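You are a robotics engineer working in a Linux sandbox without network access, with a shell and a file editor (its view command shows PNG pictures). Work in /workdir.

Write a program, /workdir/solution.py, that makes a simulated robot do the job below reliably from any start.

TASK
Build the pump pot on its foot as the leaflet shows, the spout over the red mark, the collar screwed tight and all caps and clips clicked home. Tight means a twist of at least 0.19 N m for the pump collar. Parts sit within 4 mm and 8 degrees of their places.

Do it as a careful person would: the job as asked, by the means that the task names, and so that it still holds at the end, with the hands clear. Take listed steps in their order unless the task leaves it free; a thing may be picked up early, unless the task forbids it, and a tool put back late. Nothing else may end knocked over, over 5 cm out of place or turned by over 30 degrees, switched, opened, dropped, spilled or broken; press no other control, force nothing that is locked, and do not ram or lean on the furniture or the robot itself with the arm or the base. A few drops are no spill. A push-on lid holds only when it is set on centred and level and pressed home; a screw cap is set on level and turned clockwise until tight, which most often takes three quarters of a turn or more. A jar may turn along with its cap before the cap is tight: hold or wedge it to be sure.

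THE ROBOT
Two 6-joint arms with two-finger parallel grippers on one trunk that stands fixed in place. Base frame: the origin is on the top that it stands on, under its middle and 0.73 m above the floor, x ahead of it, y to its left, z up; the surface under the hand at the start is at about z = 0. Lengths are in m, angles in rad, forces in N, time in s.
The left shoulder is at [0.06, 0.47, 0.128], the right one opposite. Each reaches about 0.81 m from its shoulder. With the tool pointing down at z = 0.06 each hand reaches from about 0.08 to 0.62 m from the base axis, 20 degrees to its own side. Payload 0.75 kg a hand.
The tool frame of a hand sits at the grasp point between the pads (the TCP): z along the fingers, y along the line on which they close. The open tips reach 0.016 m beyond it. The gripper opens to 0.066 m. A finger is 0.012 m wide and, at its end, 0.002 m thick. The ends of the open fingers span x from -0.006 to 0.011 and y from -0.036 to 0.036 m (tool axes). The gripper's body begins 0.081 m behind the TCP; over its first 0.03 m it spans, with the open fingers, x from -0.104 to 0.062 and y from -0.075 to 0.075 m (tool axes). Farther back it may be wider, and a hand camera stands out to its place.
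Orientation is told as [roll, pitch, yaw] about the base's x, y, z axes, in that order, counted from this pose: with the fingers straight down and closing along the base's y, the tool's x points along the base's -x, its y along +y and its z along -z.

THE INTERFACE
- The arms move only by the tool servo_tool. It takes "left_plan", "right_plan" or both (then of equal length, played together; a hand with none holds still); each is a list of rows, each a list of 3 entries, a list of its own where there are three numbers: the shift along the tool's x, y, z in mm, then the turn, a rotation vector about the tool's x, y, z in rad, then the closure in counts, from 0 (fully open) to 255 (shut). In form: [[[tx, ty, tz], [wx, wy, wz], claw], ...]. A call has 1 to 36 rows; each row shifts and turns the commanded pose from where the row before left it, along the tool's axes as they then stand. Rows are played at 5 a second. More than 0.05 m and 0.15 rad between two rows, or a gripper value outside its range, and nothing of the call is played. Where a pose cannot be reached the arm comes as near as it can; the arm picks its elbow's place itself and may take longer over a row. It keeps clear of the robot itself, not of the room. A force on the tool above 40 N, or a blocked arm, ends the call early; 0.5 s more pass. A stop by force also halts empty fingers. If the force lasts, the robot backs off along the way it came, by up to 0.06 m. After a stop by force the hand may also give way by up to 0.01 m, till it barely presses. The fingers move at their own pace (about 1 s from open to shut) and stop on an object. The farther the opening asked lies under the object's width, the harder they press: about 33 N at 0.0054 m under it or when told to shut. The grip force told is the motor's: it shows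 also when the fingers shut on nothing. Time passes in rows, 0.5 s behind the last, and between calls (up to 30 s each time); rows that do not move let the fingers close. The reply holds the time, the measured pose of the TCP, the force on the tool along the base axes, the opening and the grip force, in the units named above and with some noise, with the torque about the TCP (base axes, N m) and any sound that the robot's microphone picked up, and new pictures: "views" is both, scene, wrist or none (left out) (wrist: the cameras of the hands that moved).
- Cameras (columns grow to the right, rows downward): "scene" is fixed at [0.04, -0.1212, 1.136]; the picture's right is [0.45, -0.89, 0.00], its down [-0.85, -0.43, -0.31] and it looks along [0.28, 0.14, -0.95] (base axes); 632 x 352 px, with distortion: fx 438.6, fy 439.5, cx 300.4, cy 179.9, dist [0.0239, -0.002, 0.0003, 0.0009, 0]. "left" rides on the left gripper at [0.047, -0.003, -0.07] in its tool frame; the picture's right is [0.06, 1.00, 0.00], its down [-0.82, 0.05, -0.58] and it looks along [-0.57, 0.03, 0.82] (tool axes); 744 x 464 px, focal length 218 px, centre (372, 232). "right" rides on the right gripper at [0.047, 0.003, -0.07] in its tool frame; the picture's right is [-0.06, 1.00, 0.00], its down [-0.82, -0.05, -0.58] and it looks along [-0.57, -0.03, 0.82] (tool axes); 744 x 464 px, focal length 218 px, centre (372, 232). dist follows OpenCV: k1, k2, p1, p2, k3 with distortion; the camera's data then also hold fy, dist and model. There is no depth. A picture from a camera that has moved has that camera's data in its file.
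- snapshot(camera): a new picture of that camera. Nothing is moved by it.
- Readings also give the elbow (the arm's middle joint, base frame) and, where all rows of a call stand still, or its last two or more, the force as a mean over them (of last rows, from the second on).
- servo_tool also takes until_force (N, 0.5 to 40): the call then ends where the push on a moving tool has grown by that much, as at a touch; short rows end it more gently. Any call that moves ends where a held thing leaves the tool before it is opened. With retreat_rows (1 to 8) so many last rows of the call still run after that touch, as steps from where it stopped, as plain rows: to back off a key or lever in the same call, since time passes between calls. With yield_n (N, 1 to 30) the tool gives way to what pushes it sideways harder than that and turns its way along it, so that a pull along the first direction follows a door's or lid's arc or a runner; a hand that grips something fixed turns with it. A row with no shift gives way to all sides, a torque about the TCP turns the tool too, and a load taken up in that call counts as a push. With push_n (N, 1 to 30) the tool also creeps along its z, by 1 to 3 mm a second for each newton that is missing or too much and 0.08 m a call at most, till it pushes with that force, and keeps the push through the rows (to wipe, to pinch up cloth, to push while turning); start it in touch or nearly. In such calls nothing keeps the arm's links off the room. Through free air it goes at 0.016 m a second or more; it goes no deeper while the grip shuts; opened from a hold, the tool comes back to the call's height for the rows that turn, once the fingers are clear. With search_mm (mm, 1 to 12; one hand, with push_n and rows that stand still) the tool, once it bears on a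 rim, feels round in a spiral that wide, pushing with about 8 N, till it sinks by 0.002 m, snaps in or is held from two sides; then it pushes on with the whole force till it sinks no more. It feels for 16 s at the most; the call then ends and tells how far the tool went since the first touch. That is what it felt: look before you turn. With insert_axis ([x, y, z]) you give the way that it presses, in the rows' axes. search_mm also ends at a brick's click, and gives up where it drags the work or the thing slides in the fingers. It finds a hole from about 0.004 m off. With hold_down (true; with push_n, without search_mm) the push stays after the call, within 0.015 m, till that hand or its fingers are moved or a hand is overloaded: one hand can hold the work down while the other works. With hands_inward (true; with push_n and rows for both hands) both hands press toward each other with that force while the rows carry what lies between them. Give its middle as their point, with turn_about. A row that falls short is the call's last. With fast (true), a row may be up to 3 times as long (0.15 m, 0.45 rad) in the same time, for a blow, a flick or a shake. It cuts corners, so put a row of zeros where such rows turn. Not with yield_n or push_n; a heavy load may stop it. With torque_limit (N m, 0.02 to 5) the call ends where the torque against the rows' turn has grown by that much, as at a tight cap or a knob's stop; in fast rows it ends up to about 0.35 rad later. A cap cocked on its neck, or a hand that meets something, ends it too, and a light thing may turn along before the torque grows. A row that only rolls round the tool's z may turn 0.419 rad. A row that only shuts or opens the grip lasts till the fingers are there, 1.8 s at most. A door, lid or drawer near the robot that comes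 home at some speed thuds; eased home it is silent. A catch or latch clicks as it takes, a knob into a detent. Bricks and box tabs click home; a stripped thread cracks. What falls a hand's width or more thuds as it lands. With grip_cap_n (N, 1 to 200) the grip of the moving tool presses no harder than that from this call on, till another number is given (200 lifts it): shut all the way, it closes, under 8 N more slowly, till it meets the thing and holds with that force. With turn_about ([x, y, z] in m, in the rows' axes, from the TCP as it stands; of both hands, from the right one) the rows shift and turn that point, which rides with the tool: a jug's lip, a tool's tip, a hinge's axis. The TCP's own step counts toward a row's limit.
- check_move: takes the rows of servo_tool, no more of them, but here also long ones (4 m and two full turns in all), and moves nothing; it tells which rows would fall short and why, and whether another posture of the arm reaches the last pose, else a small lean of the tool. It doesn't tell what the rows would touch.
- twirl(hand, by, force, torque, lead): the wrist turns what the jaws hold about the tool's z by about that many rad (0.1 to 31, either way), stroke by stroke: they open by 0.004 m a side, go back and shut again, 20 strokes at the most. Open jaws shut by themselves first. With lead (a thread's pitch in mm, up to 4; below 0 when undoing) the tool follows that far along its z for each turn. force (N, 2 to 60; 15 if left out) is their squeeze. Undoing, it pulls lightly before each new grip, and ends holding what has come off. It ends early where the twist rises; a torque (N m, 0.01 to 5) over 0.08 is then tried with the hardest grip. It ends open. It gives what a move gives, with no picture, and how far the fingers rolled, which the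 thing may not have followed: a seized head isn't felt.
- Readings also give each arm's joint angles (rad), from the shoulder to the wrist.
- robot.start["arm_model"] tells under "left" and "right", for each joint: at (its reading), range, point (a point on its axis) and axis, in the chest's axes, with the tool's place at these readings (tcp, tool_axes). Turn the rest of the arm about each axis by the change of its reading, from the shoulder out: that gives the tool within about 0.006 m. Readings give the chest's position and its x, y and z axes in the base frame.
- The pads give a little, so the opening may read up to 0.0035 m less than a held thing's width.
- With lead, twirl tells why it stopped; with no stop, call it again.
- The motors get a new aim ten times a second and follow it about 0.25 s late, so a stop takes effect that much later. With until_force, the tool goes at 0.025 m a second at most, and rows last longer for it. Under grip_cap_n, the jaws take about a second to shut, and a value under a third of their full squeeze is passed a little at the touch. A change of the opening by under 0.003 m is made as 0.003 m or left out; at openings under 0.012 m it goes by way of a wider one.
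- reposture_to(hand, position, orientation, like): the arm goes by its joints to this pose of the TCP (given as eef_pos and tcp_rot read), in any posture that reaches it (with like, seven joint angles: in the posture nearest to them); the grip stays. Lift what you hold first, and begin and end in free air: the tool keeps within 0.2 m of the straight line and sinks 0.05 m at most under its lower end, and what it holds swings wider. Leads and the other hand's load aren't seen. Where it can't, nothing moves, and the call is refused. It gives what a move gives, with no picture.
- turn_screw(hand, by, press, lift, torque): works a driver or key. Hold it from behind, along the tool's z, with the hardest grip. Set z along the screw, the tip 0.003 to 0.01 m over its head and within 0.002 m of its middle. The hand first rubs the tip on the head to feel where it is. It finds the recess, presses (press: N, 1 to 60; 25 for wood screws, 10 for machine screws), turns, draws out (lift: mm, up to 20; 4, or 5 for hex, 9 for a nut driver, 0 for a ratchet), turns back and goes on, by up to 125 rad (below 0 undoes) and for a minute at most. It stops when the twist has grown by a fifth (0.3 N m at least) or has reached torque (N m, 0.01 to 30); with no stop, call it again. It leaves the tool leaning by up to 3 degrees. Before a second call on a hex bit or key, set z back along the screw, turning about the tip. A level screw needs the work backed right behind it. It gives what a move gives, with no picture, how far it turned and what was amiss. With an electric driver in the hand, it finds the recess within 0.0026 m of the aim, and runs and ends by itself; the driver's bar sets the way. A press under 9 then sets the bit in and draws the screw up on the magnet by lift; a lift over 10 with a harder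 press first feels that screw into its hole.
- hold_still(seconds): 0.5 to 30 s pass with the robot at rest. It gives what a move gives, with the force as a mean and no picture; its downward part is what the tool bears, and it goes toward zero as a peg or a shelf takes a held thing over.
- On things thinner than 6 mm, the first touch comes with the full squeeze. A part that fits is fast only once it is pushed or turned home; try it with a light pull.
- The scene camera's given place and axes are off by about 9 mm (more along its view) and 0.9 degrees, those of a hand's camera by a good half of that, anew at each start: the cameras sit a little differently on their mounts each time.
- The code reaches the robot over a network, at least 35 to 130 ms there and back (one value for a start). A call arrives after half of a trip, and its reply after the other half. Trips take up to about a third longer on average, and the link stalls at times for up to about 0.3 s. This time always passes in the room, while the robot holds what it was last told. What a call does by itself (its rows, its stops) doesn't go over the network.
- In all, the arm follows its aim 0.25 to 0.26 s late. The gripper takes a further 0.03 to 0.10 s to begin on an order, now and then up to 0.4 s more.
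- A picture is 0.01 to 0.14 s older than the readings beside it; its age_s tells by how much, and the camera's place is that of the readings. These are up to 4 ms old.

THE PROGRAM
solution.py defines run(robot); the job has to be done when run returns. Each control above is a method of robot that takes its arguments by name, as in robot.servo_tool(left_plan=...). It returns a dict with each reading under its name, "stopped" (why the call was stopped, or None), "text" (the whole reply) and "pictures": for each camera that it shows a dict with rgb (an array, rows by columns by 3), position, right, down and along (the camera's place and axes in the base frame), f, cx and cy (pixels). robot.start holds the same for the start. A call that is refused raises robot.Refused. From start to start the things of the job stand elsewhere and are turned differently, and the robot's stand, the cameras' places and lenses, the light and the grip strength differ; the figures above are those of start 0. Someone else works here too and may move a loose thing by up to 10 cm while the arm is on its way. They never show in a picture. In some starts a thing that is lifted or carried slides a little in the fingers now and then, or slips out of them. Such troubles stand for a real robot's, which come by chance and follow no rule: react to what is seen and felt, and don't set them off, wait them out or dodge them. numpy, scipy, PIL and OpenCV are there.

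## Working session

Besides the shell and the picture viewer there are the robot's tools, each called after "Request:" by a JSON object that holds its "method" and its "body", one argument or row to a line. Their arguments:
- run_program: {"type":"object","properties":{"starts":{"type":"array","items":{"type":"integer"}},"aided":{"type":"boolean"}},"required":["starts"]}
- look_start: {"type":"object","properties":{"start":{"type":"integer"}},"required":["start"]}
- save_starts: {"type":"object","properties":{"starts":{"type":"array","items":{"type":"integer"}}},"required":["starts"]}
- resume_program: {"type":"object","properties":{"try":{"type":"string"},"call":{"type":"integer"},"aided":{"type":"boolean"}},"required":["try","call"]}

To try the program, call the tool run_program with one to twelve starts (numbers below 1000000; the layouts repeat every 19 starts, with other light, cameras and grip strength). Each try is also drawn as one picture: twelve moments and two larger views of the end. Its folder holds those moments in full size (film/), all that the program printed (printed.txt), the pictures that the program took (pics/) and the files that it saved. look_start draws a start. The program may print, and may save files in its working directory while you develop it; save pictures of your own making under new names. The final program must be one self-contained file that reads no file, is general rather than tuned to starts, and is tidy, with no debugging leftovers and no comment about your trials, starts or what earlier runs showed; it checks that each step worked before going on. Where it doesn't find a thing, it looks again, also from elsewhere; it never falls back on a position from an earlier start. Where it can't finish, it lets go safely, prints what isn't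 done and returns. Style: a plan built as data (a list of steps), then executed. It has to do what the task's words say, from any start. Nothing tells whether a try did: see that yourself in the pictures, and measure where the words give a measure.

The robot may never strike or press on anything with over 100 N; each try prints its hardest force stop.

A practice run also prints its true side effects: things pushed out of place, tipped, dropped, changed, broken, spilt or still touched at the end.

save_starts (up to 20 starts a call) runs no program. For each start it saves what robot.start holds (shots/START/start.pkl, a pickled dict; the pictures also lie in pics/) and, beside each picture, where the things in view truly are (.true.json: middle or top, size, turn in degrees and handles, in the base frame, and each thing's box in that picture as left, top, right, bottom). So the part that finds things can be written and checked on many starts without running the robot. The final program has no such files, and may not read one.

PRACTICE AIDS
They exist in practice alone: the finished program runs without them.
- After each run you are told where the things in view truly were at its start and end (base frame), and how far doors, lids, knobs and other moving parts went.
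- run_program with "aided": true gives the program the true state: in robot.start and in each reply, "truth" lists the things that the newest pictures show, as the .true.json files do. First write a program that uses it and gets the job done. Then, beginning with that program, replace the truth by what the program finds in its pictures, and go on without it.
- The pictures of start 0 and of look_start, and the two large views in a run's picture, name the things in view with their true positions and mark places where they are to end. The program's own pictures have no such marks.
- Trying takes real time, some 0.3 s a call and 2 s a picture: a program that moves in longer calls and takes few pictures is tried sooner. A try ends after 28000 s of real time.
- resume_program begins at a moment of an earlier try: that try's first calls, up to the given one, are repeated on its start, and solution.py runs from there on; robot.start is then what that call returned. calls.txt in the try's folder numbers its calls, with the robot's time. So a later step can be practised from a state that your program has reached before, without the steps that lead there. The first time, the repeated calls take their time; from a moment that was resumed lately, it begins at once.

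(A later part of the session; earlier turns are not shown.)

```bash
cd /workdir; cat src/s4_arm.py src/dbg.py
```

```text
# ---------------------------------------------------------------- the arms

UPPER_ARM, UPPER_BEND, FOREARM, HAND = np.hypot(0.3, 0.06), np.arctan2(0.06, 0.3), 0.3, 0.2
JOINT_LOW = np.array([-2.9, -1.7, 0.42, -2.93, 0.22, -2.93])        # the wrist is never straightened
JOINT_HIGH = np.array([2.9, 1.15, 3.0, 2.93, 2.08, 2.93])
STIFFNESS = np.array([170.0, 230.0, 300.0, 60.0, 80.0, 20.0])                       # N m / rad
FRICTION = np.array([1.5, 16, 5.5, 1.5, 5, 2]) / 1000       # how far a moving joint lags behind its aim
SAG = np.array([0, -5, 0, 2, 0, 0]) / 1000
NEAR_ENOUGH = np.array([1.5, 4, 3, 3, 3, 4]) / 1000
SHUT, EMPTY = 255, 0.0013        # the closure of a grip, and the width under which it holds nothing
ROLL_PITCH_YAW_ZERO = np.diag([-1.0, 1.0, -1.0])


def hand_balls(width):
    """Balls (x, y, z, radius) that fill the hand, with the room that each piece of it is to be given."""
    balls = [(x, y, z, 0.008) for x in (-0.012, 0.011) for y in np.linspace(-0.071, 0.071, 10) for z in (-0.079, -0.091)]
    balls += [(0.047, 0, -0.079, 0.019), (-0.085, 0, -0.114, 0.035), (-0.05, 0, -0.118, 0.027), (-0.028, 0, -0.086, 0.02),
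              (-0.016, 0, -0.116, 0.034), (-0.01, 0, -0.157, 0.046), (0, 0, -0.2, 0.047)]
    for back in (0.002, 0.007, 0.014, 0.024, 0.038, 0.054, 0.07, 0.083):
        inner, outer = 0.07 * back, min(0.44 * back + 0.0005, 0.028)
        radius = (outer - inner) / 2
        low, high = max(-0.0021 - 0.36 * back, -0.029), min(0.0083 + 0.24 * back, 0.026)
        balls += [(x, side * (width / 2 + inner + radius), 0.016 - back, radius + 0.03 * back)
                  for side in (-1, 1) for x in np.linspace(low + radius, high - radius, 3)]
    return np.array(balls)


class Arm:
    """One arm. Its joint angles q are those that it reads; poses are true ones, by way of the calibration."""

    def __init__(self, robot, side):
        self.robot, self.side = robot, side
        self.sign = -1 if side == "left" else 1
        self.shoulder = np.array([0.06, -0.47 * self.sign, 0.128])
        self.home = np.array([0.0, -0.35, 1.75, 0.0, 1.55, 0.0])
        self.errors = np.zeros(17)      # joint offsets, tilt and shift of the base, turn and shift of the camera
        self.sag, self.way = SAG.copy(), np.zeros(6)
        self.read(robot.start)
        self.aim, self.claw = self.q.copy(), 0
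        self.mount = inv(self.links(self.q)[2]) @ camera_pose(robot.start["pictures"][side])
        self.table = None               # the colour of the table to its camera
        self.clicks = 0                 # how many were heard while it moved, less the pops of clips that came apart
        self.barred = []                # postures that it could not be taken to
        self.adrift = False             # whether it has been stopped since its aim was last known exactly

    # ---- kinematics

    def links(self, q):
        """The poses of upper arm, forearm and tool of an arm without errors."""
        q = np.moveaxis(q, -1, 0)
        upper = shift(*self.shoulder) @ turn(Z, self.sign * q[0]) @ turn(Y, q[1])
        fore = upper @ shift(0.06, 0, 0.3) @ turn(Y, q[2])
        wrist = turn(Z, self.sign * q[3]) @ turn(Y, q[4]) @ turn(Z, self.sign * q[5])
        return upper, fore, fore @ shift(z=FOREARM) @ wrist @ shift(z=HAND)

    def solve(self, T):
        """The joint angles of an arm without errors; NaN where T is out of reach."""
        wrist = T[..., :3, 3] - T[..., :3, 2] * HAND - self.shoulder
        heading = np.arctan2(wrist[..., 1], wrist[..., 0])
        cosine = ((wrist ** 2).sum(-1) - UPPER_ARM ** 2 - FOREARM ** 2) / (2 * UPPER_ARM * FOREARM)
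        bend = np.arccos(np.clip(cosine, -1, 1))
        lean = (np.arctan2(norm(wrist[..., :2]), wrist[..., 2])
                - np.arctan2(FOREARM * np.sin(bend), UPPER_ARM + FOREARM * np.cos(bend)))
        M = turn(Y, -lean - bend) @ turn(Z, -heading) @ T
        roll = self.sign * np.arctan2(M[..., 1, 2], M[..., 0, 2])
        spin = self.sign * np.arctan2(M[..., 2, 1], -M[..., 2, 0])
        q = np.stack([self.sign * heading, lean - UPPER_BEND, bend + UPPER_BEND, roll,
                      np.arccos(np.clip(M[..., 2, 2], -1, 1)), spin], -1)
        return np.where((abs(cosine) < 1)[..., None], q, np.nan)

    def base(self, errors):
        return shift(*self.shoulder) @ twist(np.r_[errors[6:8], 0, errors[8:11]]) @ shift(*-self.shoulder)

    def tool(self, q=None, errors=None):
        q, errors = self.q if q is None else q, self.errors if errors is None else errors
        return self.base(errors) @ self.links(q + errors[:6])[2]

    def lens(self, errors=None):
        """The camera in the tool's frame."""
        return self.mount @ twist((self.errors if errors is None else errors)[11:])

    def joints(self, T):
        """The joint angles that bring the tool to T; NaN where there are none."""
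        q = self.solve(inv(self.base(self.errors)) @ T) - self.errors[:6]
        return np.where(((q > JOINT_LOW) & (q < JOINT_HIGH)).all(-1)[..., None], q, np.nan)

    def balls(self, q, in_hand):
        """The middles and radii of balls that fill the arm and those given in the tool's frame."""
        upper, fore, tool = (self.base(self.errors) @ link for link in self.links(q + self.errors[:6]))
        on_upper = np.array([(0, 0, 0.12, 0.05), (0, 0, 0.19, 0.045), (0, 0, 0.25, 0.045), (0, 0, 0.3, 0.05)])
        on_fore = np.c_[np.zeros((6, 2)), np.linspace(0, 0.25, 6), (0.06, 0.05, 0.04, 0.04, 0.045, 0.045)]
        sets = ((upper, on_upper), (fore, on_fore), (tool, in_hand))
        middles = [balls[:, :3] @ np.swapaxes(T[..., :3, :3], -1, -2) + T[..., None, :3, 3] for T, balls in sets]
        return np.concatenate(middles, -2), np.concatenate([balls[:, 3] for _, balls in sets])

    def give(self, point, wrench):
        """How far the aim has to lie beyond the joints for the tool to exert a torque and force at a point."""
        T = self.tool()
        motions = [untwist(shift(*-point) @ self.tool(self.q + step) @ inv(T) @ shift(*point)) / 1e-4
                   for step in np.eye(6) * 1e-4]
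        return np.array(motions) @ wrench / STIFFNESS

    # ---- motion

    def read(self, reply):
        rotation = Rotation.from_euler("xyz", reply[self.side + "_tcp_rot"]).as_matrix() @ ROLL_PITCH_YAW_ZERO
        coarse = np.array(reply[self.side + "_joint angles"])[[0, 1, 3, 4, 5, 6]]
        fine = self.solve(pose(rotation, reply[self.side + "_eef_pos"]))
        self.q = fine if abs(fine - coarse).max() < 0.03 else coarse
        self.width = reply[self.side + "_width"]
        self.force = np.array(reply[self.side + "_force"])
        self.torque = np.array(reply[self.side + "_ft_torque"])

    def play(self, aims, again=4, **options):
        """Sends the motors through a list of joint aims, one row each unless they lie too far apart."""
        qs = [self.aim]
        for aim in aims:
            step = abs(aim - qs[-1])
            count = int(max(step.sum() / 0.14, step @ [0.8, 0.8, 0.5, 0.2, 0.2, 0] / 0.048)) + 1
            move = untwist(inv(self.links(qs[-1])[2]) @ self.links(aim)[2])
            if norm(move[:3]) < 0.145 and norm(move[3:]) < 0.048 and step.max() < 0.16:
                count = 1
            qs.extend(np.linspace(qs[-1], aim, count + 1)[1:])
        poses = self.links(np.array(qs))[2]
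        moves = [untwist(inv(a) @ b) for a, b in zip(poses, poses[1:])]
        rows = [[(move[3:] * 1000).tolist(), move[:3].tolist(), self.claw] for move in moves]
        for first in range(0, len(rows), 36):
            plan = {self.side + "_plan": rows[first:first + 36]}
            if len(rows) > 4 and "hand would fall short" in self.robot.check_move(**plan)["text"]:
                self.barred.append(qs[-1])
                raise NoWay(f"the {self.side} arm cannot go that way")
            reply = self.robot.servo_tool(**plan, **options)
            self.read(reply)
            self.aim = qs[min(first + 36, len(rows))]
            self.clicks += sum(line.count("snap") + line.count("click") - line.count("pop")
                               for line in reply["text"].splitlines() if line.startswith("heard"))
            if reply["stopped"]:
                self.aim, self.adrift = self.q.copy(), True
                if "left the tool" not in reply["text"] or not again:
                    self.barred.append(self.q)
                    raise Trouble(f"the {self.side} arm was stopped: {reply['stopped']}")
                self.play([self.aim], again // 2)       # a soft part may only seem to have left: the width tells
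                return self.play(qs[min(norm(qs - self.q).argmin() + 1, len(rows)):], again - 1, **options)
            if "out of reach" in reply["text"] or abs(self.q - self.aim).max() > 0.15:
                self.aim, self.adrift = self.q + self.sag + self.way * FRICTION, True
                self.barred.append(self.q)
                raise Trouble(f"the {self.side} arm did not get where it was sent")
            if self.claw == SHUT and self.width < EMPTY:
                self.claw -= 1
                raise Trouble(f"the {self.side} hand is empty")
        return reply

    def travel(self, waypoints, pace=1.0):
        """Goes through joint angles, gently at both ends, leading each joint by the lag of its friction."""
        path = np.vstack([np.linspace(a, b, 21)[:-1] for a, b in zip([self.q] + waypoints, waypoints)] + waypoints[-1:])
        tools = self.links(path)[2]
        effort = np.maximum(norm(np.diff(tools[:, :3, 3], axis=0)) / 0.04, norm(np.diff(path, axis=0)) / 0.13) / pace
        done = np.r_[0, np.cumsum(effort + 1e-9)]
        count = int(done[-1] + min(done[-1] * 2, 3)) + 1
        speed = np.minimum(np.minimum(np.arange(count) + 1, np.arange(count, 0, -1) * 0.7), 3)
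        marks = np.cumsum(speed) / speed.sum() * done[-1]
        qs = np.array([np.interp(marks, done, column) for column in path.T]).T
        aims = []
        for before, q in zip(np.vstack([self.q, qs]), qs):
            self.way = np.where(abs(q - before) > NEAR_ENOUGH / count, np.sign(q - before), self.way)
            aims.append(q + self.sag + self.way * FRICTION)
        self.play(aims)

    def learn(self, wanted, gain):
        self.sag = np.clip(self.sag + gain * np.clip(wanted - self.q, -0.008, 0.008), SAG - 0.035, SAG + 0.035)

    def reach(self, T):
        q = self.joints(T)
        if np.isnan(q).any():
            raise NoWay(f"the {self.side} arm cannot reach that far")
        return q

    def glide(self, T, pace=0.5):
        """Moves the tool to T along a straight line."""
        start = self.tool()
        move = untwist(inv(start) @ T)
        count = int(max(norm(move[3:]) / 0.015, norm(move[:3]) / 0.1)) + 1
        qs = [self.reach(start @ twist(move * (k + 1) / count)) for k in range(count)]
        if abs(np.diff([self.q] + qs, axis=0)).max() > 0.8:
            raise NoWay(f"the {self.side} wrist would have to swing round")
        self.travel(qs, pace)
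        self.learn(qs[-1], 0.3)

    def nudge(self, T, gain=0.5, beyond=0.0):
        """One small step toward T; in free air it learns how the joints sag."""
        wanted = self.reach(T)
        moving = abs(wanted - self.q) > NEAR_ENOUGH
        self.way = np.where(moving, np.sign(wanted - self.q), self.way)
        self.play([wanted + self.sag + self.way * FRICTION + beyond])
        self.learn(wanted, gain * (moving | (FRICTION < 0.003)))

    def settle(self, T, point=PAD, within=0.0005, tries=8, upright=0.4):
        """Nudges till a point of the tool lies where it does at T; a miss in height counts by the share upright."""
        for attempt in range(tries):
            now = self.tool()
            miss = apply(T, point) - apply(now, point)
            if max(norm(miss * [1, 1, upright]), 0.06 * norm(untwist(inv(now) @ T)[:3])) < within * (1 + attempt / 8):
                break
            self.nudge(T)

    def relax(self):
        """Stays where it is, and pushes no more."""
        self.play([self.q + self.sag + self.way * FRICTION])

    def regain(self):
        """After a stop, it is not known just where the motors aim: this sets their aim anew."""
        T = self.links(self.q + SAG)[2]
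        angles = Rotation.from_matrix(T[:3, :3] @ ROLL_PITCH_YAW_ZERO).as_euler("xyz")
        with suppress(self.robot.Refused):
            reply = self.robot.reposture_to(hand=self.side, position=T[:3, 3].tolist(), orientation=angles.tolist(),
                                            like=np.insert(self.q, 2, 0).tolist())
            self.aim, self.sag, self.adrift = self.q + SAG, SAG.copy(), False
            self.read(reply)

    def jaws(self, width, squeeze=200):
        self.claw = int(np.clip(round(SHUT * (1 - width / FULL_OPEN)), 0, SHUT))
        self.play([self.aim], grip_cap_n=squeeze)


# ======== development harness
import pickle, os, time, sys, traceback
np.set_printoptions(precision=1,suppress=True,linewidth=200)
NAMES={'turntable foot':'foot','wide glass liner':'glass liner','pump bellows':'bellows','pump spring':'spring','pot shoulder':'shoulder','pouring spout':'spout','pump collar':'collar','carrying handle':'handle','handle rest':'handle holder','tube stand':'riser stand'}
class Spy:
    def __init__(s,r,n=0): LOGF[0]=open('log.txt','w');s.r=r;s.start=r.start;s.Refused=r.Refused;s.n=n;s.clock=r.start.get('clock',0);s.truth={};s.seen=set();s.note(r.start)
    def note(s,d):
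        if d.get('truth'): s.seen=set()
        for t in d.get('truth') or []:
            o=s.truth.get(NAMES.get(t['name'],t['name']))
            if o and SPY[0] and norm(np.array(o['centre'])-t['centre'])>.012 and (max(o['centre'][2],t['centre'][2])<.03 or t['name'] in('wide glass liner','pot shoulder','carrying handle','tube stand','steel jacket') and t['centre'][2]<.075) and abs(o['centre'][2]-t['centre'][2])<.003: log('MOVED',t['name'],o['centre'],t['centre'])
            s.truth[NAMES.get(t['name'],t['name'])]=t;s.seen.add(NAMES.get(t['name'],t['name']))
    def __getattr__(s,k):
        def f(**kw):
            assert s.clock<LIMIT[0],'dev time limit';assert not os.path.exists('/workdir/STOP'),'dev stop';d=getattr(s.r,k)(**kw);s.n+=1;s.clock=d.get('clock',s.clock);s.note(d)
            for l in d['text'].split('\n'):
                if not l.startswith(('left_','right_','chest','clock','left joints','right joints','taken','stops so','every row')) and l.strip(): log('  >>',l[:200])
            return d
        return f
LIMIT=[2900];SPY=[None];LOGF=[None]
def log(*a): _print('[%d %.0f]'%(SPY[0].n,SPY[0].clock) if SPY[0] else '',*a,flush=True,file=LOGF[0] or sys.stdout)
_print=print
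def print(*a,**k):
    _print(*a,**k)
    if SPY[0]: log('!!',*a)
def dmm(T): x=untwist(T);return '%s° %smm'%(np.degrees(x[:3]),x[3:]*1e3)
def nameof(shape): return next((n for n,p in PARTS.items() if p.shape is shape),'?')
def overlay(v,shape,Ts,others=(),n=300,half=None):
    P=apply(Ts[-1],shape.middle);a=P-v.T[:3,3];D=norm(a);a=a/D;r=unit(np.cross(v.T[:3,1],a));d=np.cross(a,r);half=half or min(shape.radius*1.25+.008,D*1.3)
    uu,vv=np.meshgrid(*[np.linspace(-half,half,n)]*2);m=v.project(P+uu[...,None]*r+vv[...,None]*d).astype('f')
    im=np.ascontiguousarray((255*(cv2.remap(v.rgb,m[...,0],m[...,1],cv2.INTER_CUBIC)[...,::-1]/255.)**.65).astype('uint8'))
    for T,c in zip(Ts[::-1],((0,255,0),(255,0,255))):
        Xp=v.outline(shape,T,others,max(3,half/D*v.f/14))[0]-v.T[:3,3]
        for w in (np.c_[Xp@r,Xp@d]/(Xp@a)[:,None]*D/half+1)/2*(n-1): cv2.circle(im,tuple((np.clip(w,-99,999)*16).astype(int).tolist()),13,c,-1,cv2.LINE_AA,4)
    return im
def vsave(v):
    if not hasattr(v,'tag'):
        v.tag='%04d'%SPY[0].n+'_%d'%FITS[0];cv2.imwrite('fits/v%s.png'%v.tag,v.rgb)
    return dict(tag=v.tag,f=v.f,centre=v.centre,side=v.arm.side,q=v.q,width=v.width,balls=v.balls,errors=v.arm.errors,mount=v.arm.mount,table=v.arm.table)
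_match=match;FITS=[0];QUIET=[0]
def match(shape,colour,T,views,spread,frame=None,others=()):
    r=_match(shape,colour,T,views,spread,frame,others)
    if QUIET[0] or not SPY[0]: return r
    n=nameof(shape);t=SPY[0].truth.get(n) if n in SPY[0].seen else None;FITS[0]+=1;tag='%04d_%03d_%s'%(SPY[0].n,FITS[0],n.replace(' ',''))
    F=pose(position=apply(T,shape.middle)) if frame is None else frame;who=[f.name for f in traceback.extract_stack() if f.name in('approach','take','sight','check_home','put_down','align','bring_fingers')][-1:]
    log('fit',*who,n,'hand' if frame is not None else '','m%.2f c%.2f n%d'%(r.match,r.colour,r.count),'moved',dmm(inv(F)@r.T@inv(T)@F),'mid',apply(r.T,shape.middle)*1e3,'tilt %.1f'%np.degrees(tilt_of(r.T)),*(['true',np.array(t['centre'])*1e3,t['tilt'],t['yaw']] if t else []))
    os.makedirs('fits',exist_ok=True)
    for k,v in enumerate(views[-1:]):
        im=overlay(v,shape,[r.T],others);cv2.putText(im,tag+' %.2f'%r.quality,(2,12),0,.42,(0,0,255));cv2.imwrite('fits/%s.jpg'%tag,im)
    pickle.dump((n,T,[vsave(v) for v in views],spread,frame,[(nameof(s),a) for s,a in others],r.T,t),open('fits/%s.pkl'%tag,'wb'))
    return r
def hush(cls,name):
    f=getattr(cls,name)
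    def g(*a,**k):
        QUIET[0]+=1
        try: return f(*a,**k)
        finally: QUIET[0]-=1
    setattr(cls,name,g)
hush(Eyes,'survey');hush(Eyes,'review');hush(Eyes,'find_again')
def trace(cls,name,show=lambda *a,**k:''):
    f=getattr(cls,name)
    def g(*a,**k):
        r=f(*a,**k)
        if SPY[0]: log(name,show(r,*a,**k))
        return r
    setattr(cls,name,g)
trace(Scene,'next_move',lambda r,s,n,*a,**k:'%s %s w%.0f cost %.1f pitch %.0f stop %s'%(n,r[0].arm.side,r[0].width*1e3,r[0].cost,np.degrees(np.pi-tilt_of(r[0].grasp)),None if r[1] is None else r[1][:2,3]*1e3))
trace(Eyes,'find',lambda r,s,n,*a,**k:'%s m%.2f c%.2f %s tilt %.0f %s'%(n,r.match,r.colour,apply(r.T,PARTS[n].shape.middle)*1e3,np.degrees(tilt_of(r.T)),SPY[0].truth.get(n,{}).get('centre','')))
trace(Eyes,'review',lambda r,s,*a:s.scene.doubts or '')
trace(Arm,'jaws',lambda r,s,*a,**k:'%s %.1f'%(s.side,s.width*1e3))
trace(Arm,'settle',lambda r,s,T,point=PAD,*a,**k:str((apply(s.tool(),point)-apply(T,point))*1e3)+' %.1f°'%np.degrees(norm(untwist(inv(T)@s.tool())[:3])))
_play=Arm.play;WATCH=[None]
def play(s,aims,*a,**k):
    r=_play(s,aims,*a,**k)
    if WATCH[0]: G,g=WATCH[0];log('   at',(apply(s.tool(),g)-apply(G,g))*1e3,'%.1f°'%np.degrees(norm(untwist(inv(G)@s.tool())[:3])),'F',s.force,'w%.1f'%(s.width*1e3))
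    return r
Arm.play=play
_lower=Job.lower
def lower(s,arm,T,point,force,*a,**k):
    WATCH[0]=(T,point)
    try: r=_lower(s,arm,T,point,force,*a,**k)
    finally: WATCH[0]=None
    log('lower',force,(apply(arm.tool(),point)-apply(T,point))*1e3,'F',arm.force);return r
Job.lower=lower
_check=Job.check_home
def check_home(s,step,arm):
    try: _check(s,step,arm)
    except Trouble as e:
        t=SPY[0].truth.get(step.part);G=s.place_of(step);m=apply(G,PARTS[step.part].shape.middle)
        if t and abs(t['centre'][2]-m[2])<.004 and norm(np.array(t['centre'])-m)<.015:
            print('FALSE ALARM',e)
        raise
Job.check_home=check_home
def save(job,tag):
    sc=job.scene;S=dict(n=SPY[0].n,at=sc.at,pot=sc.pot,doubts=sc.doubts,held={a.side:v for a,v in sc.held.items()},arms=[{k:v for k,v in a.__dict__.items() if k!='robot'} for a in sc.arms])
    pickle.dump(S,open('ck_%s.pkl'%tag,'wb'));log('== checkpoint',tag,*(['TRUE',*[np.array(SPY[0].truth[n]['centre'])*1e3 for n in sc.pot[-1:] if n in SPY[0].truth]]))
def restore(robot,path):
    S=pickle.load(open(path,'rb'));SPY[0]=Spy(robot,S['n']);job=Job.__new__(Job);arms=[]
    for d in S['arms']: a=Arm.__new__(Arm);a.__dict__.update(d);a.robot=SPY[0];arms.append(a)
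    sc=job.scene=Scene(arms);job.eyes=Eyes(sc);job.failures=0;sc.at,sc.pot,sc.doubts=S['at'],S['pot'],S['doubts'];sc.room=[(ROOM,sc.at['shelf']),(LEAFLET,sc.at['shelf'])]
    sc.held={a:S['held'][a.side] for a in arms if a.side in S['held']};return job
def devrun(robot,ck=None,first=0,last=99):
    if ck: job=restore(robot,ck)
    else: SPY[0]=Spy(robot);job=Job(SPY[0])
    try:
        for k,step in list(enumerate(PLAN))[first:last+1]:
            log('=====',k,step.action,step.part)
            if not job.carry_out(step): print('GAVE UP',k,step.action,step.part);break
            save(job,k)
        else: print('BUILT','owed',job.clicks_owed(PLAN[-1]))
        job.finish()
    except Exception: log(traceback.format_exc());raise
```

```bash
cd /workdir; cat src/s5_plan.py; cat lg; cat m1.py
```

```text
# ---------------------------------------------------------------- where things are, and ways between them

BACK_OFF = 0.055        # how far behind a grasp the hand comes in from and goes back to
RISE = 0.04             # from how high a part is set down on the table
ROOMY = 0.016           # how much wider than a part the fingers come in
PALM_ROOM = 0.19        # how far the robot keeps a hand from the foot of its own arm
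STROKE = 5              # the length of a stroke round the collar, in 24ths of a turn
MAST = Shape([(0, 0), (50, 0), (50, 50), (42, 62), (38, 105), (0, 105)],
             [box(-26, 26, -26, 26, 95, 96) + box(-260, -100, -60, 60, 699, 700)])
ARM_BASE = Shape([(0, 0), (105, 0), (105, 22), (75, 22), (75, 85), (62, 185), (0, 185)])
LEAFLET = Shape(blocks=[[(x, y, z) for x, z in ((8, 121), (8, 138), (159, 400), (210, 400), (210, 121)) for y in (-228, 228)],
                        box(-3, 10, -228, 228, 121, 138)])
ROOM = Shape(blocks=[box(205, 400, -1200, 1200, 0, 900), box(95, 210, -600, 560, 0, 80), box(-70, 210, -1200, -655, 0, 450),
                     box(-700, 0, -1200, -745, 0, 300), box(-195, -135, -750, -660, 0, 145),
                     box(-700, 210, 600, 1200, 0, 60), box(-260, 210, 620, 1200, 0, 260),
                     box(-700, 210, 760, 1200, 0, 450)])      # wall, cartons and the neighbours' things, from the shelf
UNSEEN = Shape(blocks=[box(-100, 900, -900, 900, 0, 150), box(-100, 900, 660, 900, 0, 450), box(-100, 900, -900, -660, 0, 450),
                       [(x, y, z) for x, z in ((470, 140), (620, 400), (900, 400), (900, 140)) for y in (-300, 400)]])


@dataclass
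class Hold:
    """A way to hold a part at one place."""
    arm: Arm
    grasp: np.ndarray       # the tool in the part's frame
    width: float
    cost: float
    alike: np.ndarray       # the part as the hand takes it, in the frame of the part as it lies
    room: float             # how much wider than the part the fingers come in


def opening_for(width, room):
    return min(width + room, FULL_OPEN)


def best_of(costs, count):
    """The indices of the lowest finite costs."""
    return [np.unravel_index(k, costs.shape) for k in costs.argsort(None)[:count] if np.isfinite(costs.flat[k])]


class Scene:
    def __init__(self, arms):
        self.arms = arms
        self.at = {}        # the pose of each thing that is known and in no hand
        self.held = {}      # arm: (name of the part, the tool in the part's frame)
        self.room = [(UNSEEN, shift())]
        self.pot = ["foot"]     # the parts that have been put together
        self.doubts = set()     # the things that may not be where they are thought to be
        self.slack = 0.0        # how much of the room that a hand is given round a grasp may be done without

    def other(self, arm):
        return self.arms[arm is self.arms[0]]

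    def things(self, but=()):
        return [(PARTS[name].shape, T) for name, T in self.at.items() if name not in but]

    def fixtures(self):
        bases = [(ARM_BASE, shift(*(arm.shoulder + arm.errors[8:11])[:2])) for arm in self.arms]
        return bases + [(MAST, shift())] + self.room

    def add_to_pot(self, name, T):
        self.at[name] = T
        self.pot += [name] * (name not in self.pot)

    def move_pot(self, motion):
        for name in self.pot:
            self.at[name] = motion @ self.at[name]

    def load(self, arm):
        """Balls in the tool's frame for the hand as it is, with what it holds."""
        balls = hand_balls(arm.width)
        if arm in self.held:
            name, grasp = self.held[arm]
            points = apply(inv(grasp), PARTS[name].shape.points)
            balls = np.vstack([balls, np.c_[points, np.zeros(len(points))]])
        return balls

    def clearance(self, arm, q, in_hand, things=None, mind_other=True, most=0.03):
        """The gap between an arm and all else for each row of joint angles, as far as it is under most."""
        middles, radii = arm.balls(q, in_hand)
        gaps = np.minimum(middles[..., 2] - radii, most)
        gaps[:, :4] = most
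        corner0, corner1 = middles.min((0, 1)), middles.max((0, 1))
        for shape, T in self.fixtures() + (self.things() if things is None else things):
            middle = apply(T, shape.middle)
            if norm(middle - np.clip(middle, corner0, corner1)) < shape.radius + most + 0.06:
                local = apply(inv(T), middles)
                near = np.maximum(shape.low - local, local - shape.high).max(-1) < radii + most
                near[:, :4] &= shape is not ARM_BASE
                gaps[near] = np.minimum(gaps[near], shape.distance(local[near]) - radii[np.nonzero(near)[1]])
        own = norm(middles[:, 10:, None] - middles[:, None, :3]).min(-1) - radii[10:] - 0.04
        gaps[:, 10:] = np.minimum(gaps[:, 10:], own)
        palm = (arm.tool(q) @ (-0.013, 0, -0.074, 1))[:, :3] - arm.shoulder * [1, 1, 0.48]
        gaps[:, 0] = np.minimum(np.hypot(norm(palm[:, :2]), np.maximum(palm[:, 2], 0)) - PALM_ROOM, most)
        if mind_other:
            other = self.other(arm)
            centres, sizes = other.balls(other.q, self.load(other))
            near = norm(centres - np.clip(centres, corner0, corner1)) < sizes + most + 0.06
            for centre, size in zip(centres[near], sizes[near]):
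                gaps = np.minimum(gaps, norm(middles - centre) - radii - size)
        return gaps.min(1)

    def route(self, arm, goal, margin=0.02):
        """Waypoints from where the arm is to the goal that keep clear of everything: ways grow from both ends."""
        in_hand = self.load(arm)
        ends = np.array([arm.q, goal])
        end_gaps, end_tools, care = self.clearance(arm, ends, in_hand), arm.tool(ends), 1.0

        def has_room(qs):
            away = norm(arm.tool(qs)[:, None, :3, 3] - end_tools[:, :3, 3])
            needed = np.minimum((end_gaps - 0.002 + 0.15 * care * away).min(1), margin * (0.4 + 0.6 * care))
            return self.clearance(arm, qs, in_hand) > needed

        def is_clear(a, b):
            path = np.linspace(a, b, int(abs(a - b) @ [3, 3, 2, 1, 1, 1] / 0.15) + 3)
            return all(has_room(path[k::3]).all() for k in range(3))

        if is_clear(*ends):
            return [goal]
        ways = [[arm.q]], [[goal]]
        for attempt in range(500):
            wild, care = min(attempt / 40, 1.0), np.clip(1.5 - attempt / 120, 0.1, 1)
            own, others = ways[::1 if attempt % 2 else -1]
            way = own[int(len(own) * RANDOM.uniform() ** 0.6)]
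            T = arm.tool(way[-1])
            moves = (UP * RANDOM.uniform(0, 0.12, (12, 1)) + RANDOM.normal(0, 0.05 * wild, (12, 3))
                     + unit((arm.shoulder - T[:3, 3]) * [1, 1, 0]) * RANDOM.uniform(0, 0.1 * wild, (12, 1)))
            vias = arm.joints(np.array([shift(*move) @ T for move in moves * RANDOM.uniform(0.3, 1.2)]))
            if RANDOM.uniform() < 0.4 * wild:
                toward = arm.home if RANDOM.uniform() < 0.5 else others[0][0]
                vias = way[-1] + (toward - way[-1]) * RANDOM.uniform(0, 1, (12, 6)) * RANDOM.uniform(0.2, 1)
            vias = vias[np.isfinite(vias).all(1)]
            via = next((via for via in vias[has_room(vias)][:2] if is_clear(way[-1], via)), None) if len(vias) else None
            if via is None:
                continue
            own.append(way + [via])
            for other in sorted(others, key=lambda other: norm(other[-1] - via))[:2]:
                if is_clear(via, other[-1]):
                    path = (own[-1] + other[::-1])[::1 if attempt % 2 else -1]
                    for k in range(len(path) - 2, 0, -1):
                        if is_clear(path[k - 1], path[k + 1]):
                            del path[k]
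                    return path[1:]
        raise NoWay(f"the {arm.side} arm has no free way")

    def way_out(self, arm):
        """Where the hand has most room to go with what it has just picked up: straight up, or back as it came."""
        T, back = arm.tool(), -arm.tool()[:3, 2]
        moves = [unit(UP + back * share) * 0.035 for share in (0, 1, 4)]
        qs = [arm.joints(np.array([shift(*move * share) @ T for share in (0.4, 0.7, 1)])) for move in moves]
        gaps = [-1 if np.isnan(q).any() else self.clearance(arm, q, self.load(arm), most=0.015).sum() for q in qs]
        return shift(*moves[np.argmax(gaps)]) @ T

    def go(self, arm, q):
        arm.travel(self.route(arm, q), 0.7 if arm in self.held else 1.0)
        if arm.adrift:
            arm.regain()

    def park(self, arm):
        if abs(arm.q - arm.home)[:3].max() > 0.1:
            self.go(arm, arm.home)

    def rate(self, arm, tools, width, way, things, slack=0.0):
        """The cost of each tool pose, with the ways from it back along the fingers and by the given shift."""
        flat = tools.reshape(-1, 4, 4)
        qs = arm.joints(np.array([flat, flat @ shift(z=-BACK_OFF), shift(*way) @ flat, flat @ shift(z=-0.02),
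                                  shift(z=way[2] / 2) @ flat]))
        q = qs[0]
        spare = np.minimum(qs - JOINT_LOW, JOINT_HIGH - qs)
        strain = (3 * np.exp(-(qs[..., 4] / 0.3) ** 2) + 5 * np.exp(-spare[..., 2] / 0.17)
                  + 4 * np.exp(-spare.min(-1) / 0.05)).max(0)
        cost = strain + 0.15 * q[:, 3] ** 2 + 0.04 * q[:, 5] ** 2 + 5 * np.maximum(abs(qs - q).max((0, 2)) - 0.6, 0)
        cost += sum(5 * (norm(q - barred) < 0.4) for barred in arm.barred)
        cost, gap = np.nan_to_num(cost, nan=np.inf), np.full(len(q), np.inf)
        for station in qs:
            live = np.isfinite(cost) & (gap > 0)
            if live.any():
                gap[live] = np.minimum(gap[live], self.clearance(arm, station[live], hand_balls(width), things, False,
                                                                 0.012) + slack + self.slack)
        return np.where(gap > 0, cost + 0.004 / (abs(gap) + 0.002), np.inf).reshape(tools.shape[:-2])

    def rate_grasps(self, arm, name, T, way, room, alike=np.eye(4)):
        """The cost of each grasp of a part at T, with the fingers that much wider than the part."""
        part = PARTS[name]
        costs = np.empty(part.grasps.shape[:2])
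        things = self.things([name]) + [(part.shape, T)]
        for width in np.unique(part.widths):
            kinds = part.widths == width
            costs[kinds] = self.rate(arm, T @ alike @ part.grasps[kinds], opening_for(width, room), way, things)
        return costs + 0.6 * part.slants[:, None] ** 2

    def best_hold(self, name, arm, taking, setting=np.zeros((1, 1)), alike=np.eye(4), room=ROOMY):
        """The cheapest grasp that does at both ends, by their costs."""
        part = PARTS[name]
        total = taking + (setting if part.keyed else setting.min(1, keepdims=True))
        kind, spin = np.unravel_index(total.argmin(), total.shape)
        return Hold(arm, part.grasps[kind, spin], part.widths[kind], total[kind, spin], alike, room)

    def turned_to_suit(self, arm, goal, way):
        """The goal of the held part, turned about its axis as suits the arm best."""
        name, grasp = self.held[arm]
        part = PARTS[name]
        goals = goal @ turn(Z, np.arange(1 if part.keyed else part.spins) * 2 * np.pi / part.spins)
        costs = self.rate(arm, goals @ grasp, opening_for(arm.width, 0.006), way, self.things(), 0.003)
        if not np.isfinite(costs.min()):
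            raise NoRoom(f"the hand has no room to set the {name} down")
        moves = np.array([untwist(inv(arm.tool()) @ T) for T in goals @ grasp])
        return goals[(costs + 20 * norm(moves[:, :3]) * (norm((arm.tool() @ inv(grasp) - goal)[:2, 3]) < 0.02)).argmin()]

    def lying_on(self, name):
        """The loose part, if any, that lies across this one."""
        shape = PARTS[name].shape
        for other, T in self.at.items():
            if other != name and other not in self.pot and PARTS[other].pinches and name not in self.pot:
                points = apply(T, PARTS[other].shape.wire(0.005))
                if T[:3, 2] @ UP < 0.9 and min(shape.distance(apply(inv(shift(z=z) @ self.at[name]), points)).min()
                                               for z in (0.005, 0.01, 0.02)) < 0:
                    return other
        return None

    def screwing_holds(self):
        """A grasp on the tower, and one on the collar for the other hand from which it is free to make a stroke."""
        shoulder, collar = self.at["shoulder"], self.at["collar"]
        tower, part, pairs = PARTS["tower"], PARTS["collar"], []
        for arm in self.arms:
            helper = self.other(arm)
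            holding = self.rate(helper, shoulder @ tower.grasps, FULL_OPEN, UP * 0, self.things())
            turning = self.rate_grasps(arm, "collar", collar, UP * 0.02, 0.006)
            turning = np.max([np.roll(turning, k, 1) for k in range(STROKE + 1)], 0)
            for kind, spin in best_of(turning, 12):
                grasps = part.grasps[kind, np.arange(spin, spin - STROKE - 1, -1)]
                qs = arm.joints(collar @ grasps)
                if not abs(np.diff(qs, axis=0)).max() < 0.8:
                    continue
                middles, radii = arm.balls(qs, hand_balls(FULL_OPEN))
                for index in best_of(holding, 30):
                    centres, sizes = helper.balls(helper.joints(shoulder @ tower.grasps[index]), hand_balls(FULL_OPEN))
                    gap = (norm(middles[:, :, None] - centres) - radii[:, None] - sizes).min()
                    if gap > 0.004:
                        pairs.append((turning[kind, spin] + holding[index] + 0.02 / gap,
                                      Hold(helper, tower.grasps[index], tower.widths[0], 0, np.eye(4), ROOMY),
                                      Hold(arm, grasps[0], part.widths[0], 0, np.eye(4), ROOMY)))
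        if not pairs:
            raise Trouble("the hands have no room to screw the collar on")
        return min(pairs, key=lambda pair: pair[0])[1:]

    def free_spots(self, name, rest, count):
        """Poses in which the part can be put on the table, with room round it, where both arms reach."""
        part = PARTS[name]
        spots = np.c_[RANDOM.uniform((0.12, -0.3), (0.42, 0.3), (600, 2)), np.full(600, 0.006)]
        angles = RANDOM.uniform(0, 2 * np.pi, 600)
        outline = apply(rest, part.shape.points[::len(part.shape.points) // 40 + 1])
        points = (outline @ turn(Z, -angles)[:, :3, :3] + spots[:, None]).reshape(-1, 3)
        room = np.full(len(points), 0.05)
        for shape, T in self.fixtures() + self.things([name]):
            near = norm(points - apply(T, shape.middle)) < shape.radius + 0.05
            room[near] = np.minimum(room[near], shape.distance(apply(inv(T), points[near])))
            if shape.radius < part.shape.radius:
                room.reshape(600, -1)[norm(spots - T[:3, 3]) < norm(outline[:, :2]).max()] = 0
        room = room.reshape(600, -1).min(1)
        order = np.argsort(0.06 * abs(spots[:, 1]) - room + RANDOM.uniform(0, 0.02, 600))
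        return [shift(*spots[k, :2]) @ turn(Z, angles[k]) @ rest for k in order if room[k] > 0.01][:count]

    def next_move(self, name, stages, goal=None, ways=None):
        """How to take a part, and where to set it down if it has no goal or no one grasp brings it there.

        The list of stages gathers the places that lead on to the goal: (place, costs of the grasps, further cost).
        """
        part, starts = PARTS[name], []
        for alike in (np.eye(4),) + part.alike:
            room = ROOMY + 2 * norm(apply(alike, UP * part.shape.high[2])[:2])
            starts += [(arm, alike, room, 40 * (room - ROOMY)
                        + self.rate_grasps(arm, name, self.at[name], UP * part.rise, room, alike)) for arm in self.arms]

        def best_of_stages(starts):
            return min(((hold.cost * (1 if stop is None else 0.5) + further, hold, stop)
                        for arm, alike, room, first in starts for stop, costs, further in stages
                        for hold in [self.best_hold(name, arm, first, costs[arm], alike, room)]),
                       key=lambda move: move[0], default=(np.inf, None, None))

        if goal is not None and not stages:
            stages.append((None, {arm: self.rate_grasps(arm, name, goal, way, 0.008) + part.weak
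                                  for arm, way in ways.items()}, 0))
        for good_enough in (4.5, 12, 1e9) if not part.tippy or self.slack > 0.005 else ():
            for rest in part.rests:
                for spot in self.free_spots(name, rest, 16) if best_of_stages(starts)[0] > good_enough else []:
                    there = {arm: self.rate_grasps(arm, name, spot, UP * RISE, ROOMY) for arm in self.arms}
                    onward = best_of_stages([(arm, np.eye(4), ROOMY, there[arm]) for arm in self.arms])[0]
                    if goal is None or np.isfinite(onward):
                        stages.append((spot, there, 1 + (0 if goal is None else onward)))
        cost, hold, stop = best_of_stages(starts)
        if np.isfinite(cost):
            return hold, stop
        self.slack += 0.002
        if self.slack > 0.005:
            raise Trouble(f"no hand can take the {name}")
        stages.clear()
        return self.next_move(name, stages, goal, ways)
#!/bin/bash
# ./lg RUN from to [a] : short log (calls from..to); a = with 'at' lines
f=runs/$1/log.txt
awk -v a=$2 -v b=$3 '{n=substr($1,2)+0; if(n>=a&&n<=b) print}' $f | grep -v "] settle\|] jaws\|] review $" | { [ -n "$4" ] && cat || grep -v "   at "; } | awk '{k=$1 $3 $4 $5; if($3=="fit"&&k==p) next; p=k; print}' | sed -e 's/  */ /g' -e 's/\[ /[/g' -e 's/ fit / /' | cut -c1-160


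def run(robot):
    devrun(robot)
```

```bash
cd /workdir; ls runs | tail -14; grep -n '=====\|!!' runs/039_start62/log.txt | tail -20; ./lg 039_start62 1370 1440
```

```text
038_start8
038_start9
039_start57
039_start59
039_start61
039_start62
039_start63
039_start64
039_start66
039_start67
039_start69
039_start70
039_start71
039_start74
343:[411 537] ===== 7 press steel jacket
378:[466 593] ===== 8 fit trim band
481:[577 699] ===== 9 fit neck seal
508:[615 739] ===== 10 fit shoulder
599:[684 815] ===== 11 fit riser tube
700:[759 902] ===== 12 fit spout
798:[912 1124] ===== 13 fit bellows
867:[964 1184] ===== 14 fit spring
913:[1016 1242] ===== 15 fit push plate
953:[1060 1291] ===== 16 fit collar
990:[1121 1356] ===== 17 screw collar
1048:[1320 1598] ===== 18 fit press cap
1084:[1378 1662] ===== 19 fit handle
1165:[1430 1738] !! fit handle: the handle has shifted in the hand
1169:[1505 1863] !! fit handle: the handle is nowhere to be seen
1172:[1573 1985] !! fit handle: the handle is nowhere to be seen
1175:[1642 2104] !! fit handle: the handle is nowhere to be seen
1178:[1713 2230] !! fit handle: the handle is nowhere to be seen
1181:[1790 2368] !! fit handle: the handle is nowhere to be seen
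1182:[1790 2368] !! GAVE UP 19 fit handle
[1374 1657] >> heard: snap
[1374 1657] lower 27 [-0.1 -0.5 0.2] F [-2. -2.9 9.8]
[1378 1662] == checkpoint 18 TRUE
[1378 1662] ===== 19 handle
[1378 1662] next_move handle left w12 cost 1.8 pitch 35 stop None
[1384 1671] approach handle m0.65 c0.91 n217 moved [0.2 -0.6 0.1]° [-0.4 2.6 0. ]mm mid [434.6 72. 71.2] tilt 0.3
[1390 1676] approach handle m0.49 c0.91 n268 moved [0.2 0.1 0.1]° [0.2 -1.5 -0. ]mm mid [434.8 70.5 71.2] tilt 0.5
[1401 1687] take handle hand m0.60 c0.88 n500 moved [0.4 0.3 -0.5]° [-0.8 -0.3 -2.1]mm mid [430.6 74.1 132.1] tilt 2.7
[1404 1694] sight handle hand m0.59 c0.87 n503 moved [0.1 0. -0.1]° [-0.2 -0. -0. ]mm mid [266.7 24.4 258.9] tilt 0.6
[1404 1694] sight shoulder m0.00 c0.02 n0 moved [-0. 0. -0.]° [0. 0. 0.]mm mid [315.9 21.9 180.3] tilt 0.3 true [317. 25. 181.] 0 -92.0
[1411 1701] sight handle hand m0.47 c0.79 n335 moved [-0.3 -1.3 1.1]° [-0.9 -0.5 -0.6]mm mid [316.3 20.4 256.1] tilt 1.4
[1416 1722] put_down handle hand m0.35 c0.85 n256 moved [-0.3 1.2 0.5]° [0.2 -0.3 0.1]mm mid [175.3 -40.6 103. ] tilt 1.2
[1425 1733] lower 3 [-1.4 0.6 -6. ] F [-0.2 -1.9 2.6]
[1430 1738] put_down handle m0.38 c0.27 n241 moved [-0.5 0.6 2.5]° [5.7 -2.7 -0.3]mm mid [183.9 -44.6 63.7] tilt 0.8
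[1430 1738] !! handle: the handle has shifted in the hand
```

```bash
cd /workdir; awk '{n=substr($1,2)+0; if(n>=1401&&n<=1416) print}' runs/039_start62/log.txt | sed -e 's/  */ /g' | cut -c1-170; cat ms.py; python ms.py 039_start62:1401_*handle 039_start62:1404_*handle 039_start62:1411_*handle 039_start62:1416_*handle | tail -1
```

```text
[1401 1687] fit take handle hand m0.60 c0.88 n500 moved [ 0.4 0.3 -0.5]° [-0.8 -0.3 -2.1]mm mid [430.6 74.1 132.1] tilt 2.7
[1401 1687] fit take handle hand m0.59 c0.86 n499 moved [ 0.4 -0.2 -0.4]° [-1. -0.4 -2.6]mm mid [430.6 73.7 132.6] tilt 2.3
[1404 1694] fit sight handle hand m0.59 c0.87 n503 moved [ 0.1 0. -0.1]° [-0.2 -0. -0. ]mm mid [266.7 24.4 258.9] tilt 0.6
[1404 1694] fit sight handle hand m0.57 c0.82 n515 moved [ 0.1 -3.4 -0.4]° [-0.8 0.2 -2.6]mm mid [266.7 22.1 261.4] tilt 4.0
[1404 1694] fit sight shoulder m0.00 c0.02 n0 moved [-0. 0. -0.]° [0. 0. 0.]mm mid [315.9 21.9 180.3] tilt 0.3 true [317. 25. 181.] 0 -92.0
[1409 1700] settle [0.4 0.6 1.8] 0.3°
[1411 1701] fit sight handle hand m0.47 c0.79 n335 moved [-0.3 -1.3 1.1]° [-0.9 -0.5 -0.6]mm mid [316.3 20.4 256.1] tilt 1.4
[1411 1701] fit sight handle hand m0.50 c0.84 n513 moved [ 0.5 3.3 -1. ]° [-0.7 0.5 -0.5]mm mid [315.5 25. 256.1] tilt 3.6
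[1411 1701] fit sight handle hand m0.34 c0.80 n312 moved [-0.3 8.6 0. ]° [-2.8 -0.2 2.2]mm mid [315.8 -6.1 259.9] tilt 25.6
[1411 1701] fit sight handle hand m0.33 c0.76 n295 moved [-0.3 8.8 1. ]° [-1.4 -0.8 -1.2]mm mid [315.5 7.9 258.2] tilt 14.0
[1411 1701] fit sight handle hand m0.50 c0.85 n509 moved [ 0.6 14.7 -1. ]° [ 0. 0.5 -1. ]mm mid [315.5 25.9 256.1] tilt 3.6
[1411 1701] fit sight handle hand m0.50 c0.84 n513 moved [ 0.5 3.3 -1. ]° [-0.7 0.5 -0.5]mm mid [315.5 25. 256.1] tilt 3.6
[1411 1701] fit sight handle hand m0.48 c0.81 n316 moved [-0.6 -7.6 -0.5]° [-1.2 0.6 -0.3]mm mid [316.6 25. 256.2] tilt 4.0
[1411 1701] fit sight handle hand m0.45 c0.69 n82 moved [-0. 0.6 0.6]° [-3. -0.1 3.1]mm mid [316.4 40.2 259.4] tilt 23.7
[1411 1701] fit sight handle hand m0.42 c0.73 n100 moved [-0.5 4.1 0.5]° [-3.4 0.4 10.4]mm mid [316.9 47.9 261.5] tilt 38.6
[1411 1701] fit sight handle hand m0.20 c0.42 n477 moved [ 7.3 -9.1 -2.5]° [ 1.9 0.3 -0.5]mm mid [335.3 18.7 257.6] tilt 20.7
[1411 1701] fit sight handle hand m0.36 c0.78 n513 moved [2.3 4.2 8.2]° [1.5 0.4 0.1]mm mid [335.5 26.1 257.4] tilt 20.3
[1411 1701] fit sight handle hand m0.47 c0.88 n295 moved [5.3 1.7 0. ]° [0.6 0.7 1. ]mm mid [317.9 23.6 254. ] tilt 2.3
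[1411 1701] fit sight handle hand m0.44 c0.83 n303 moved [-6.9 -3.1 1.1]° [-1.4 -0.8 -2.2]mm mid [315.8 19.3 257.7] tilt 2.9
[1411 1701] fit sight handle hand m0.22 c0.55 n484 moved [ -5.4 -15.5 -4. ]° [ 0.6 -0.2 -0.5]mm mid [302.3 8.7 258.5] tilt 20.4
[1411 1701] fit sight handle hand m0.11 c0.36 n458 moved [ 2.8 5. -1.6]° [ 1.4 -0.6 2.7]mm mid [287.3 31.1 261.1] tilt 32.3
[1411 1701] fit sight handle hand m0.40 c0.76 n309 moved [-0.1 -5.8 0.7]° [ 1.9 -0.8 -2. ]mm mid [314.8 -16.2 262.7] tilt 40.0
[1411 1701] fit sight handle hand m0.32 c0.76 n444 moved [ 0.6 -0.1 0.6]° [-1.3 -0.6 -1.5]mm mid [314.6 -2.9 254.5] tilt 22.8
[1411 1701] fit sight handle hand m0.45 c0.91 n479 moved [ 0.4 8.9 -1. ]° [-0.7 0.6 -3.3]mm mid [315.6 20.5 251.2] tilt 2.6
[1411 1701] fit sight handle hand m0.51 c0.91 n494 moved [ 0.4 1.2 -1. ]° [-3.4 0.7 -4.4]mm mid [315.6 23.1 253.7] tilt 1.6
[1411 1701] fit sight handle hand m0.48 c0.89 n297 moved [-1.5 -8.5 0.1]° [-3.9 0.9 -2.6]mm mid [318. 23.6 252.6] tilt 3.4
[1411 1701] fit sight handle hand m0.44 c0.83 n314 moved [ -1.2 -16.8 -0. ]° [-5.4 0.9 -3.8]mm mid [317.6 26.5 254.8] tilt 6.3
[1411 1701] fit sight handle hand m0.53 c0.90 n370 moved [ 0.3 -8.1 0.5]° [-2.9 -0.2 4.2]mm mid [316.1 45.2 253.4] tilt 26.5
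[1411 1701] fit sight handle hand m0.19 c0.42 n434 moved [ 5.4 2.9 -5.1]° [-1.1 0.5 -1.6]mm mid [337.9 30. 254.3] tilt 21.7
[1411 1701] fit sight handle hand m0.38 c0.88 n484 moved [ 2.1 -0.5 8.8]° [-0.6 -0.2 2.4]mm mid [337.4 18.4 250. ] tilt 20.2
[1411 1701] fit sight handle hand m0.44 c0.87 n293 moved [5.5 1. 0.1]° [-1.2 0.6 -6.6]mm mid [317.8 25.9 254.2] tilt 1.7
[1411 1701] fit sight handle hand m0.34 c0.63 n460 moved [-0.9 1.5 -5.1]° [-1.1 0.6 -8.2]mm mid [307.8 27.3 256.1] tilt 8.0
[1411 1701] fit sight handle hand m0.18 c0.57 n426 moved [ 3.9 -24.8 0.3]° [-2.8 0.6 -3.4]mm mid [294.9 -0.3 260.3] tilt 29.4
[1411 1701] fit sight handle hand m0.10 c0.39 n442 moved [ 0.9 4.5 -0.1]° [-0.4 -0.2 -0.9]mm mid [286.4 32.7 257.7] tilt 29.8
[1411 1701] fit sight handle hand m0.35 c0.81 n244 moved [-0.2 -0.3 -0.1]° [ 0.6 -0.1 -3.2]mm mid [315.6 -15.8 255.1] tilt 34.5
[1411 1701] fit sight handle hand m0.24 c0.79 n202 moved [-1.2 -7. -1.1]° [-0.6 0.3 0.1]mm mid [317. -13.8 250.1] tilt 29.8
[1411 1701] fit sight handle hand m0.51 c0.90 n388 moved [-0.1 -0.7 0. ]° [ 1.1 -0.1 -4.1]mm mid [315.8 10.5 245.1] tilt 12.0
[1411 1701] fit sight handle hand m0.48 c0.95 n370 moved [0.2 9.9 0.1]° [-0.7 -0. -1.6]mm mid [315.9 34.5 244. ] tilt 10.1
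[1411 1701] fit sight handle hand m0.51 c0.91 n494 moved [ 0.2 -10.3 -0.9]° [-7.5 0.9 -9.9]mm mid [315.6 23.1 253.6] tilt 1.6
[1411 1701] fit sight handle hand m0.52 c0.91 n400 moved [ 0.3 -4.5 0.1]° [-5.5 0.1 -1.8]mm mid [315.9 40.6 249.7] tilt 18.6
[1411 1701] fit sight handle hand m0.58 c0.94 n380 moved [ 0.4 -5.3 0.2]° [-0.6 -0.1 6.3]mm mid [315.9 52. 245.7] tilt 29.3
[1411 1701] fit sight handle hand m0.17 c0.44 n404 moved [ 4.4 3.8 -5.8]° [-2.1 0.4 1.6]mm mid [340.4 29.8 246. ] tilt 22.4
[1411 1701] fit sight handle hand m0.24 c0.77 n474 moved [ 0.5 21.5 3. ]° [1.6 0.8 1. ]mm mid [339.1 48.1 248.3] tilt 29.0
[1411 1701] fit sight handle hand m0.33 c0.88 n249 moved [ 3. -6.3 1.5]° [-1.9 0.2 -6.7]mm mid [320.6 16.5 248.1] tilt 7.3
[1411 1701] fit sight handle hand m0.50 c0.94 n357 moved [-6.8 4.1 0.5]° [-0.6 -0.1 -0.9]mm mid [315.9 27.1 242.4] tilt 4.3
[1411 1701] fit sight handle hand m0.08 c0.46 n393 moved [-1.6 6.7 1.3]° [-0.9 0.2 -0.5]mm mid [298.7 32. 245.4] tilt 17.0
[1411 1701] fit sight handle hand m0.10 c0.44 n375 moved [ 0. -3.1 -0. ]° [ 0.1 -0.3 2.5]mm mid [283.8 23.8 247.1] tilt 27.5
[1416 1722] fit put_down handle hand m0.35 c0.85 n256 moved [-0.3 1.2 0.5]° [ 0.2 -0.3 0.1]mm mid [175.3 -40.6 103. ] tilt 1.2
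[1416 1722] fit put_down handle hand m0.40 c0.84 n252 moved [-0.2 4.8 1. ]° [ 3.1 -0.7 5.5]mm mid [174.7 -39.8 98. ] tilt 4.9
[1416 1722] fit put_down handle hand m0.37 c0.87 n287 moved [-0.1 -8.7 0.4]° [ 0.3 -1. 1.1]mm mid [205.7 -80.8 125.5] tilt 43.1
[1416 1722] fit put_down handle hand m0.48 c0.86 n397 moved [-0.1 -7. 0.3]° [ 0.9 -0.7 4.9]mm mid [200. -73.1 112.5] tilt 29.9
[1416 1722] fit put_down handle hand m0.69 c0.72 n324 moved [-0. 17.7 0.9]° [-0.8 -0.7 1.5]mm mid [172.1 -37. 103.2] tilt 6.2
[1416 1722] fit put_down handle hand m0.40 c0.84 n252 moved [-0.2 5.4 0.9]° [ 3.3 -0.6 6.2]mm mid [174.6 -39.6 97.5] tilt 5.4
[1416 1722] fit put_down handle hand m0.37 c0.88 n254 moved [-1.5 -8.1 0.6]° [0.8 0.4 2.4]mm mid [175.7 -39. 101.3] tilt 3.4
[1416 1722] fit put_down handle hand m0.33 c0.59 n103 moved [-0.1 1.5 0.6]° [-2.1 -0. -0.6]mm mid [157.5 -18.2 109.9] tilt 24.4
[1416 1722] fit put_down handle hand m0.27 c0.51 n123 moved [-1.9 2.1 4.4]° [1.2 0.3 2.7]mm mid [153.6 -5.9 112.4] tilt 36.7
[1416 1722] fit put_down handle hand m0.17 c0.29 n399 moved [0.7 1.2 1.4]° [-2.3 -1. -2.2]mm mid [187.5 -23.9 109.2] tilt 15.9
[1416 1722] fit put_down handle hand m0.24 c0.77 n359 moved [-0.6 23.8 2.5]° [ 0.8 -0.6 -1.4]mm mid [167.5 -7.6 109.3] tilt 27.2
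[1416 1722] fit put_down handle hand m0.34 c0.94 n290 moved [ 2.4 -22.2 2.4]° [-7. 0.8 -9.6]mm mid [193.3 -55.5 121.2] tilt 22.6
[1416 1722] fit put_down handle hand m0.36 c0.83 n258 moved [-6.8 6.4 0.9]° [ 1.6 -0.5 5.6]mm mid [173.4 -39.1 99.4] tilt 6.4
[1416 1722] fit put_down handle hand m0.20 c0.30 n483 moved [1.3 2.6 1.8]° [ 1.4 -0.6 2.9]mm mid [163.8 -46. 101.6] tilt 8.9
[1416 1722] fit put_down handle hand m0.25 c0.28 n438 moved [0.8 6.6 1.9]° [ 2.5 -0.4 -0.9]mm mid [150.8 -40.3 104.5] tilt 16.8
import sys,glob,cv2,numpy as np
# ms.py RUN:pattern ... -> v/a.png  (first match of each)
fs=[]
for a in sys.argv[1:]:
    r,p=a.split(':');fs+=sorted(glob.glob('runs/%s/fits/*%s*.jpg'%(r,p)))[:1]
ims=[cv2.resize(cv2.imread(f),(300,300)) for f in fs[:30]];c=min(len(ims),5)
while len(ims)%c: ims.append(np.zeros_like(ims[0]))
cv2.imwrite('v/a.png',np.vstack([np.hstack(ims[i:i+c]) for i in range(0,len(ims),c)]));print(len(fs))
4
```

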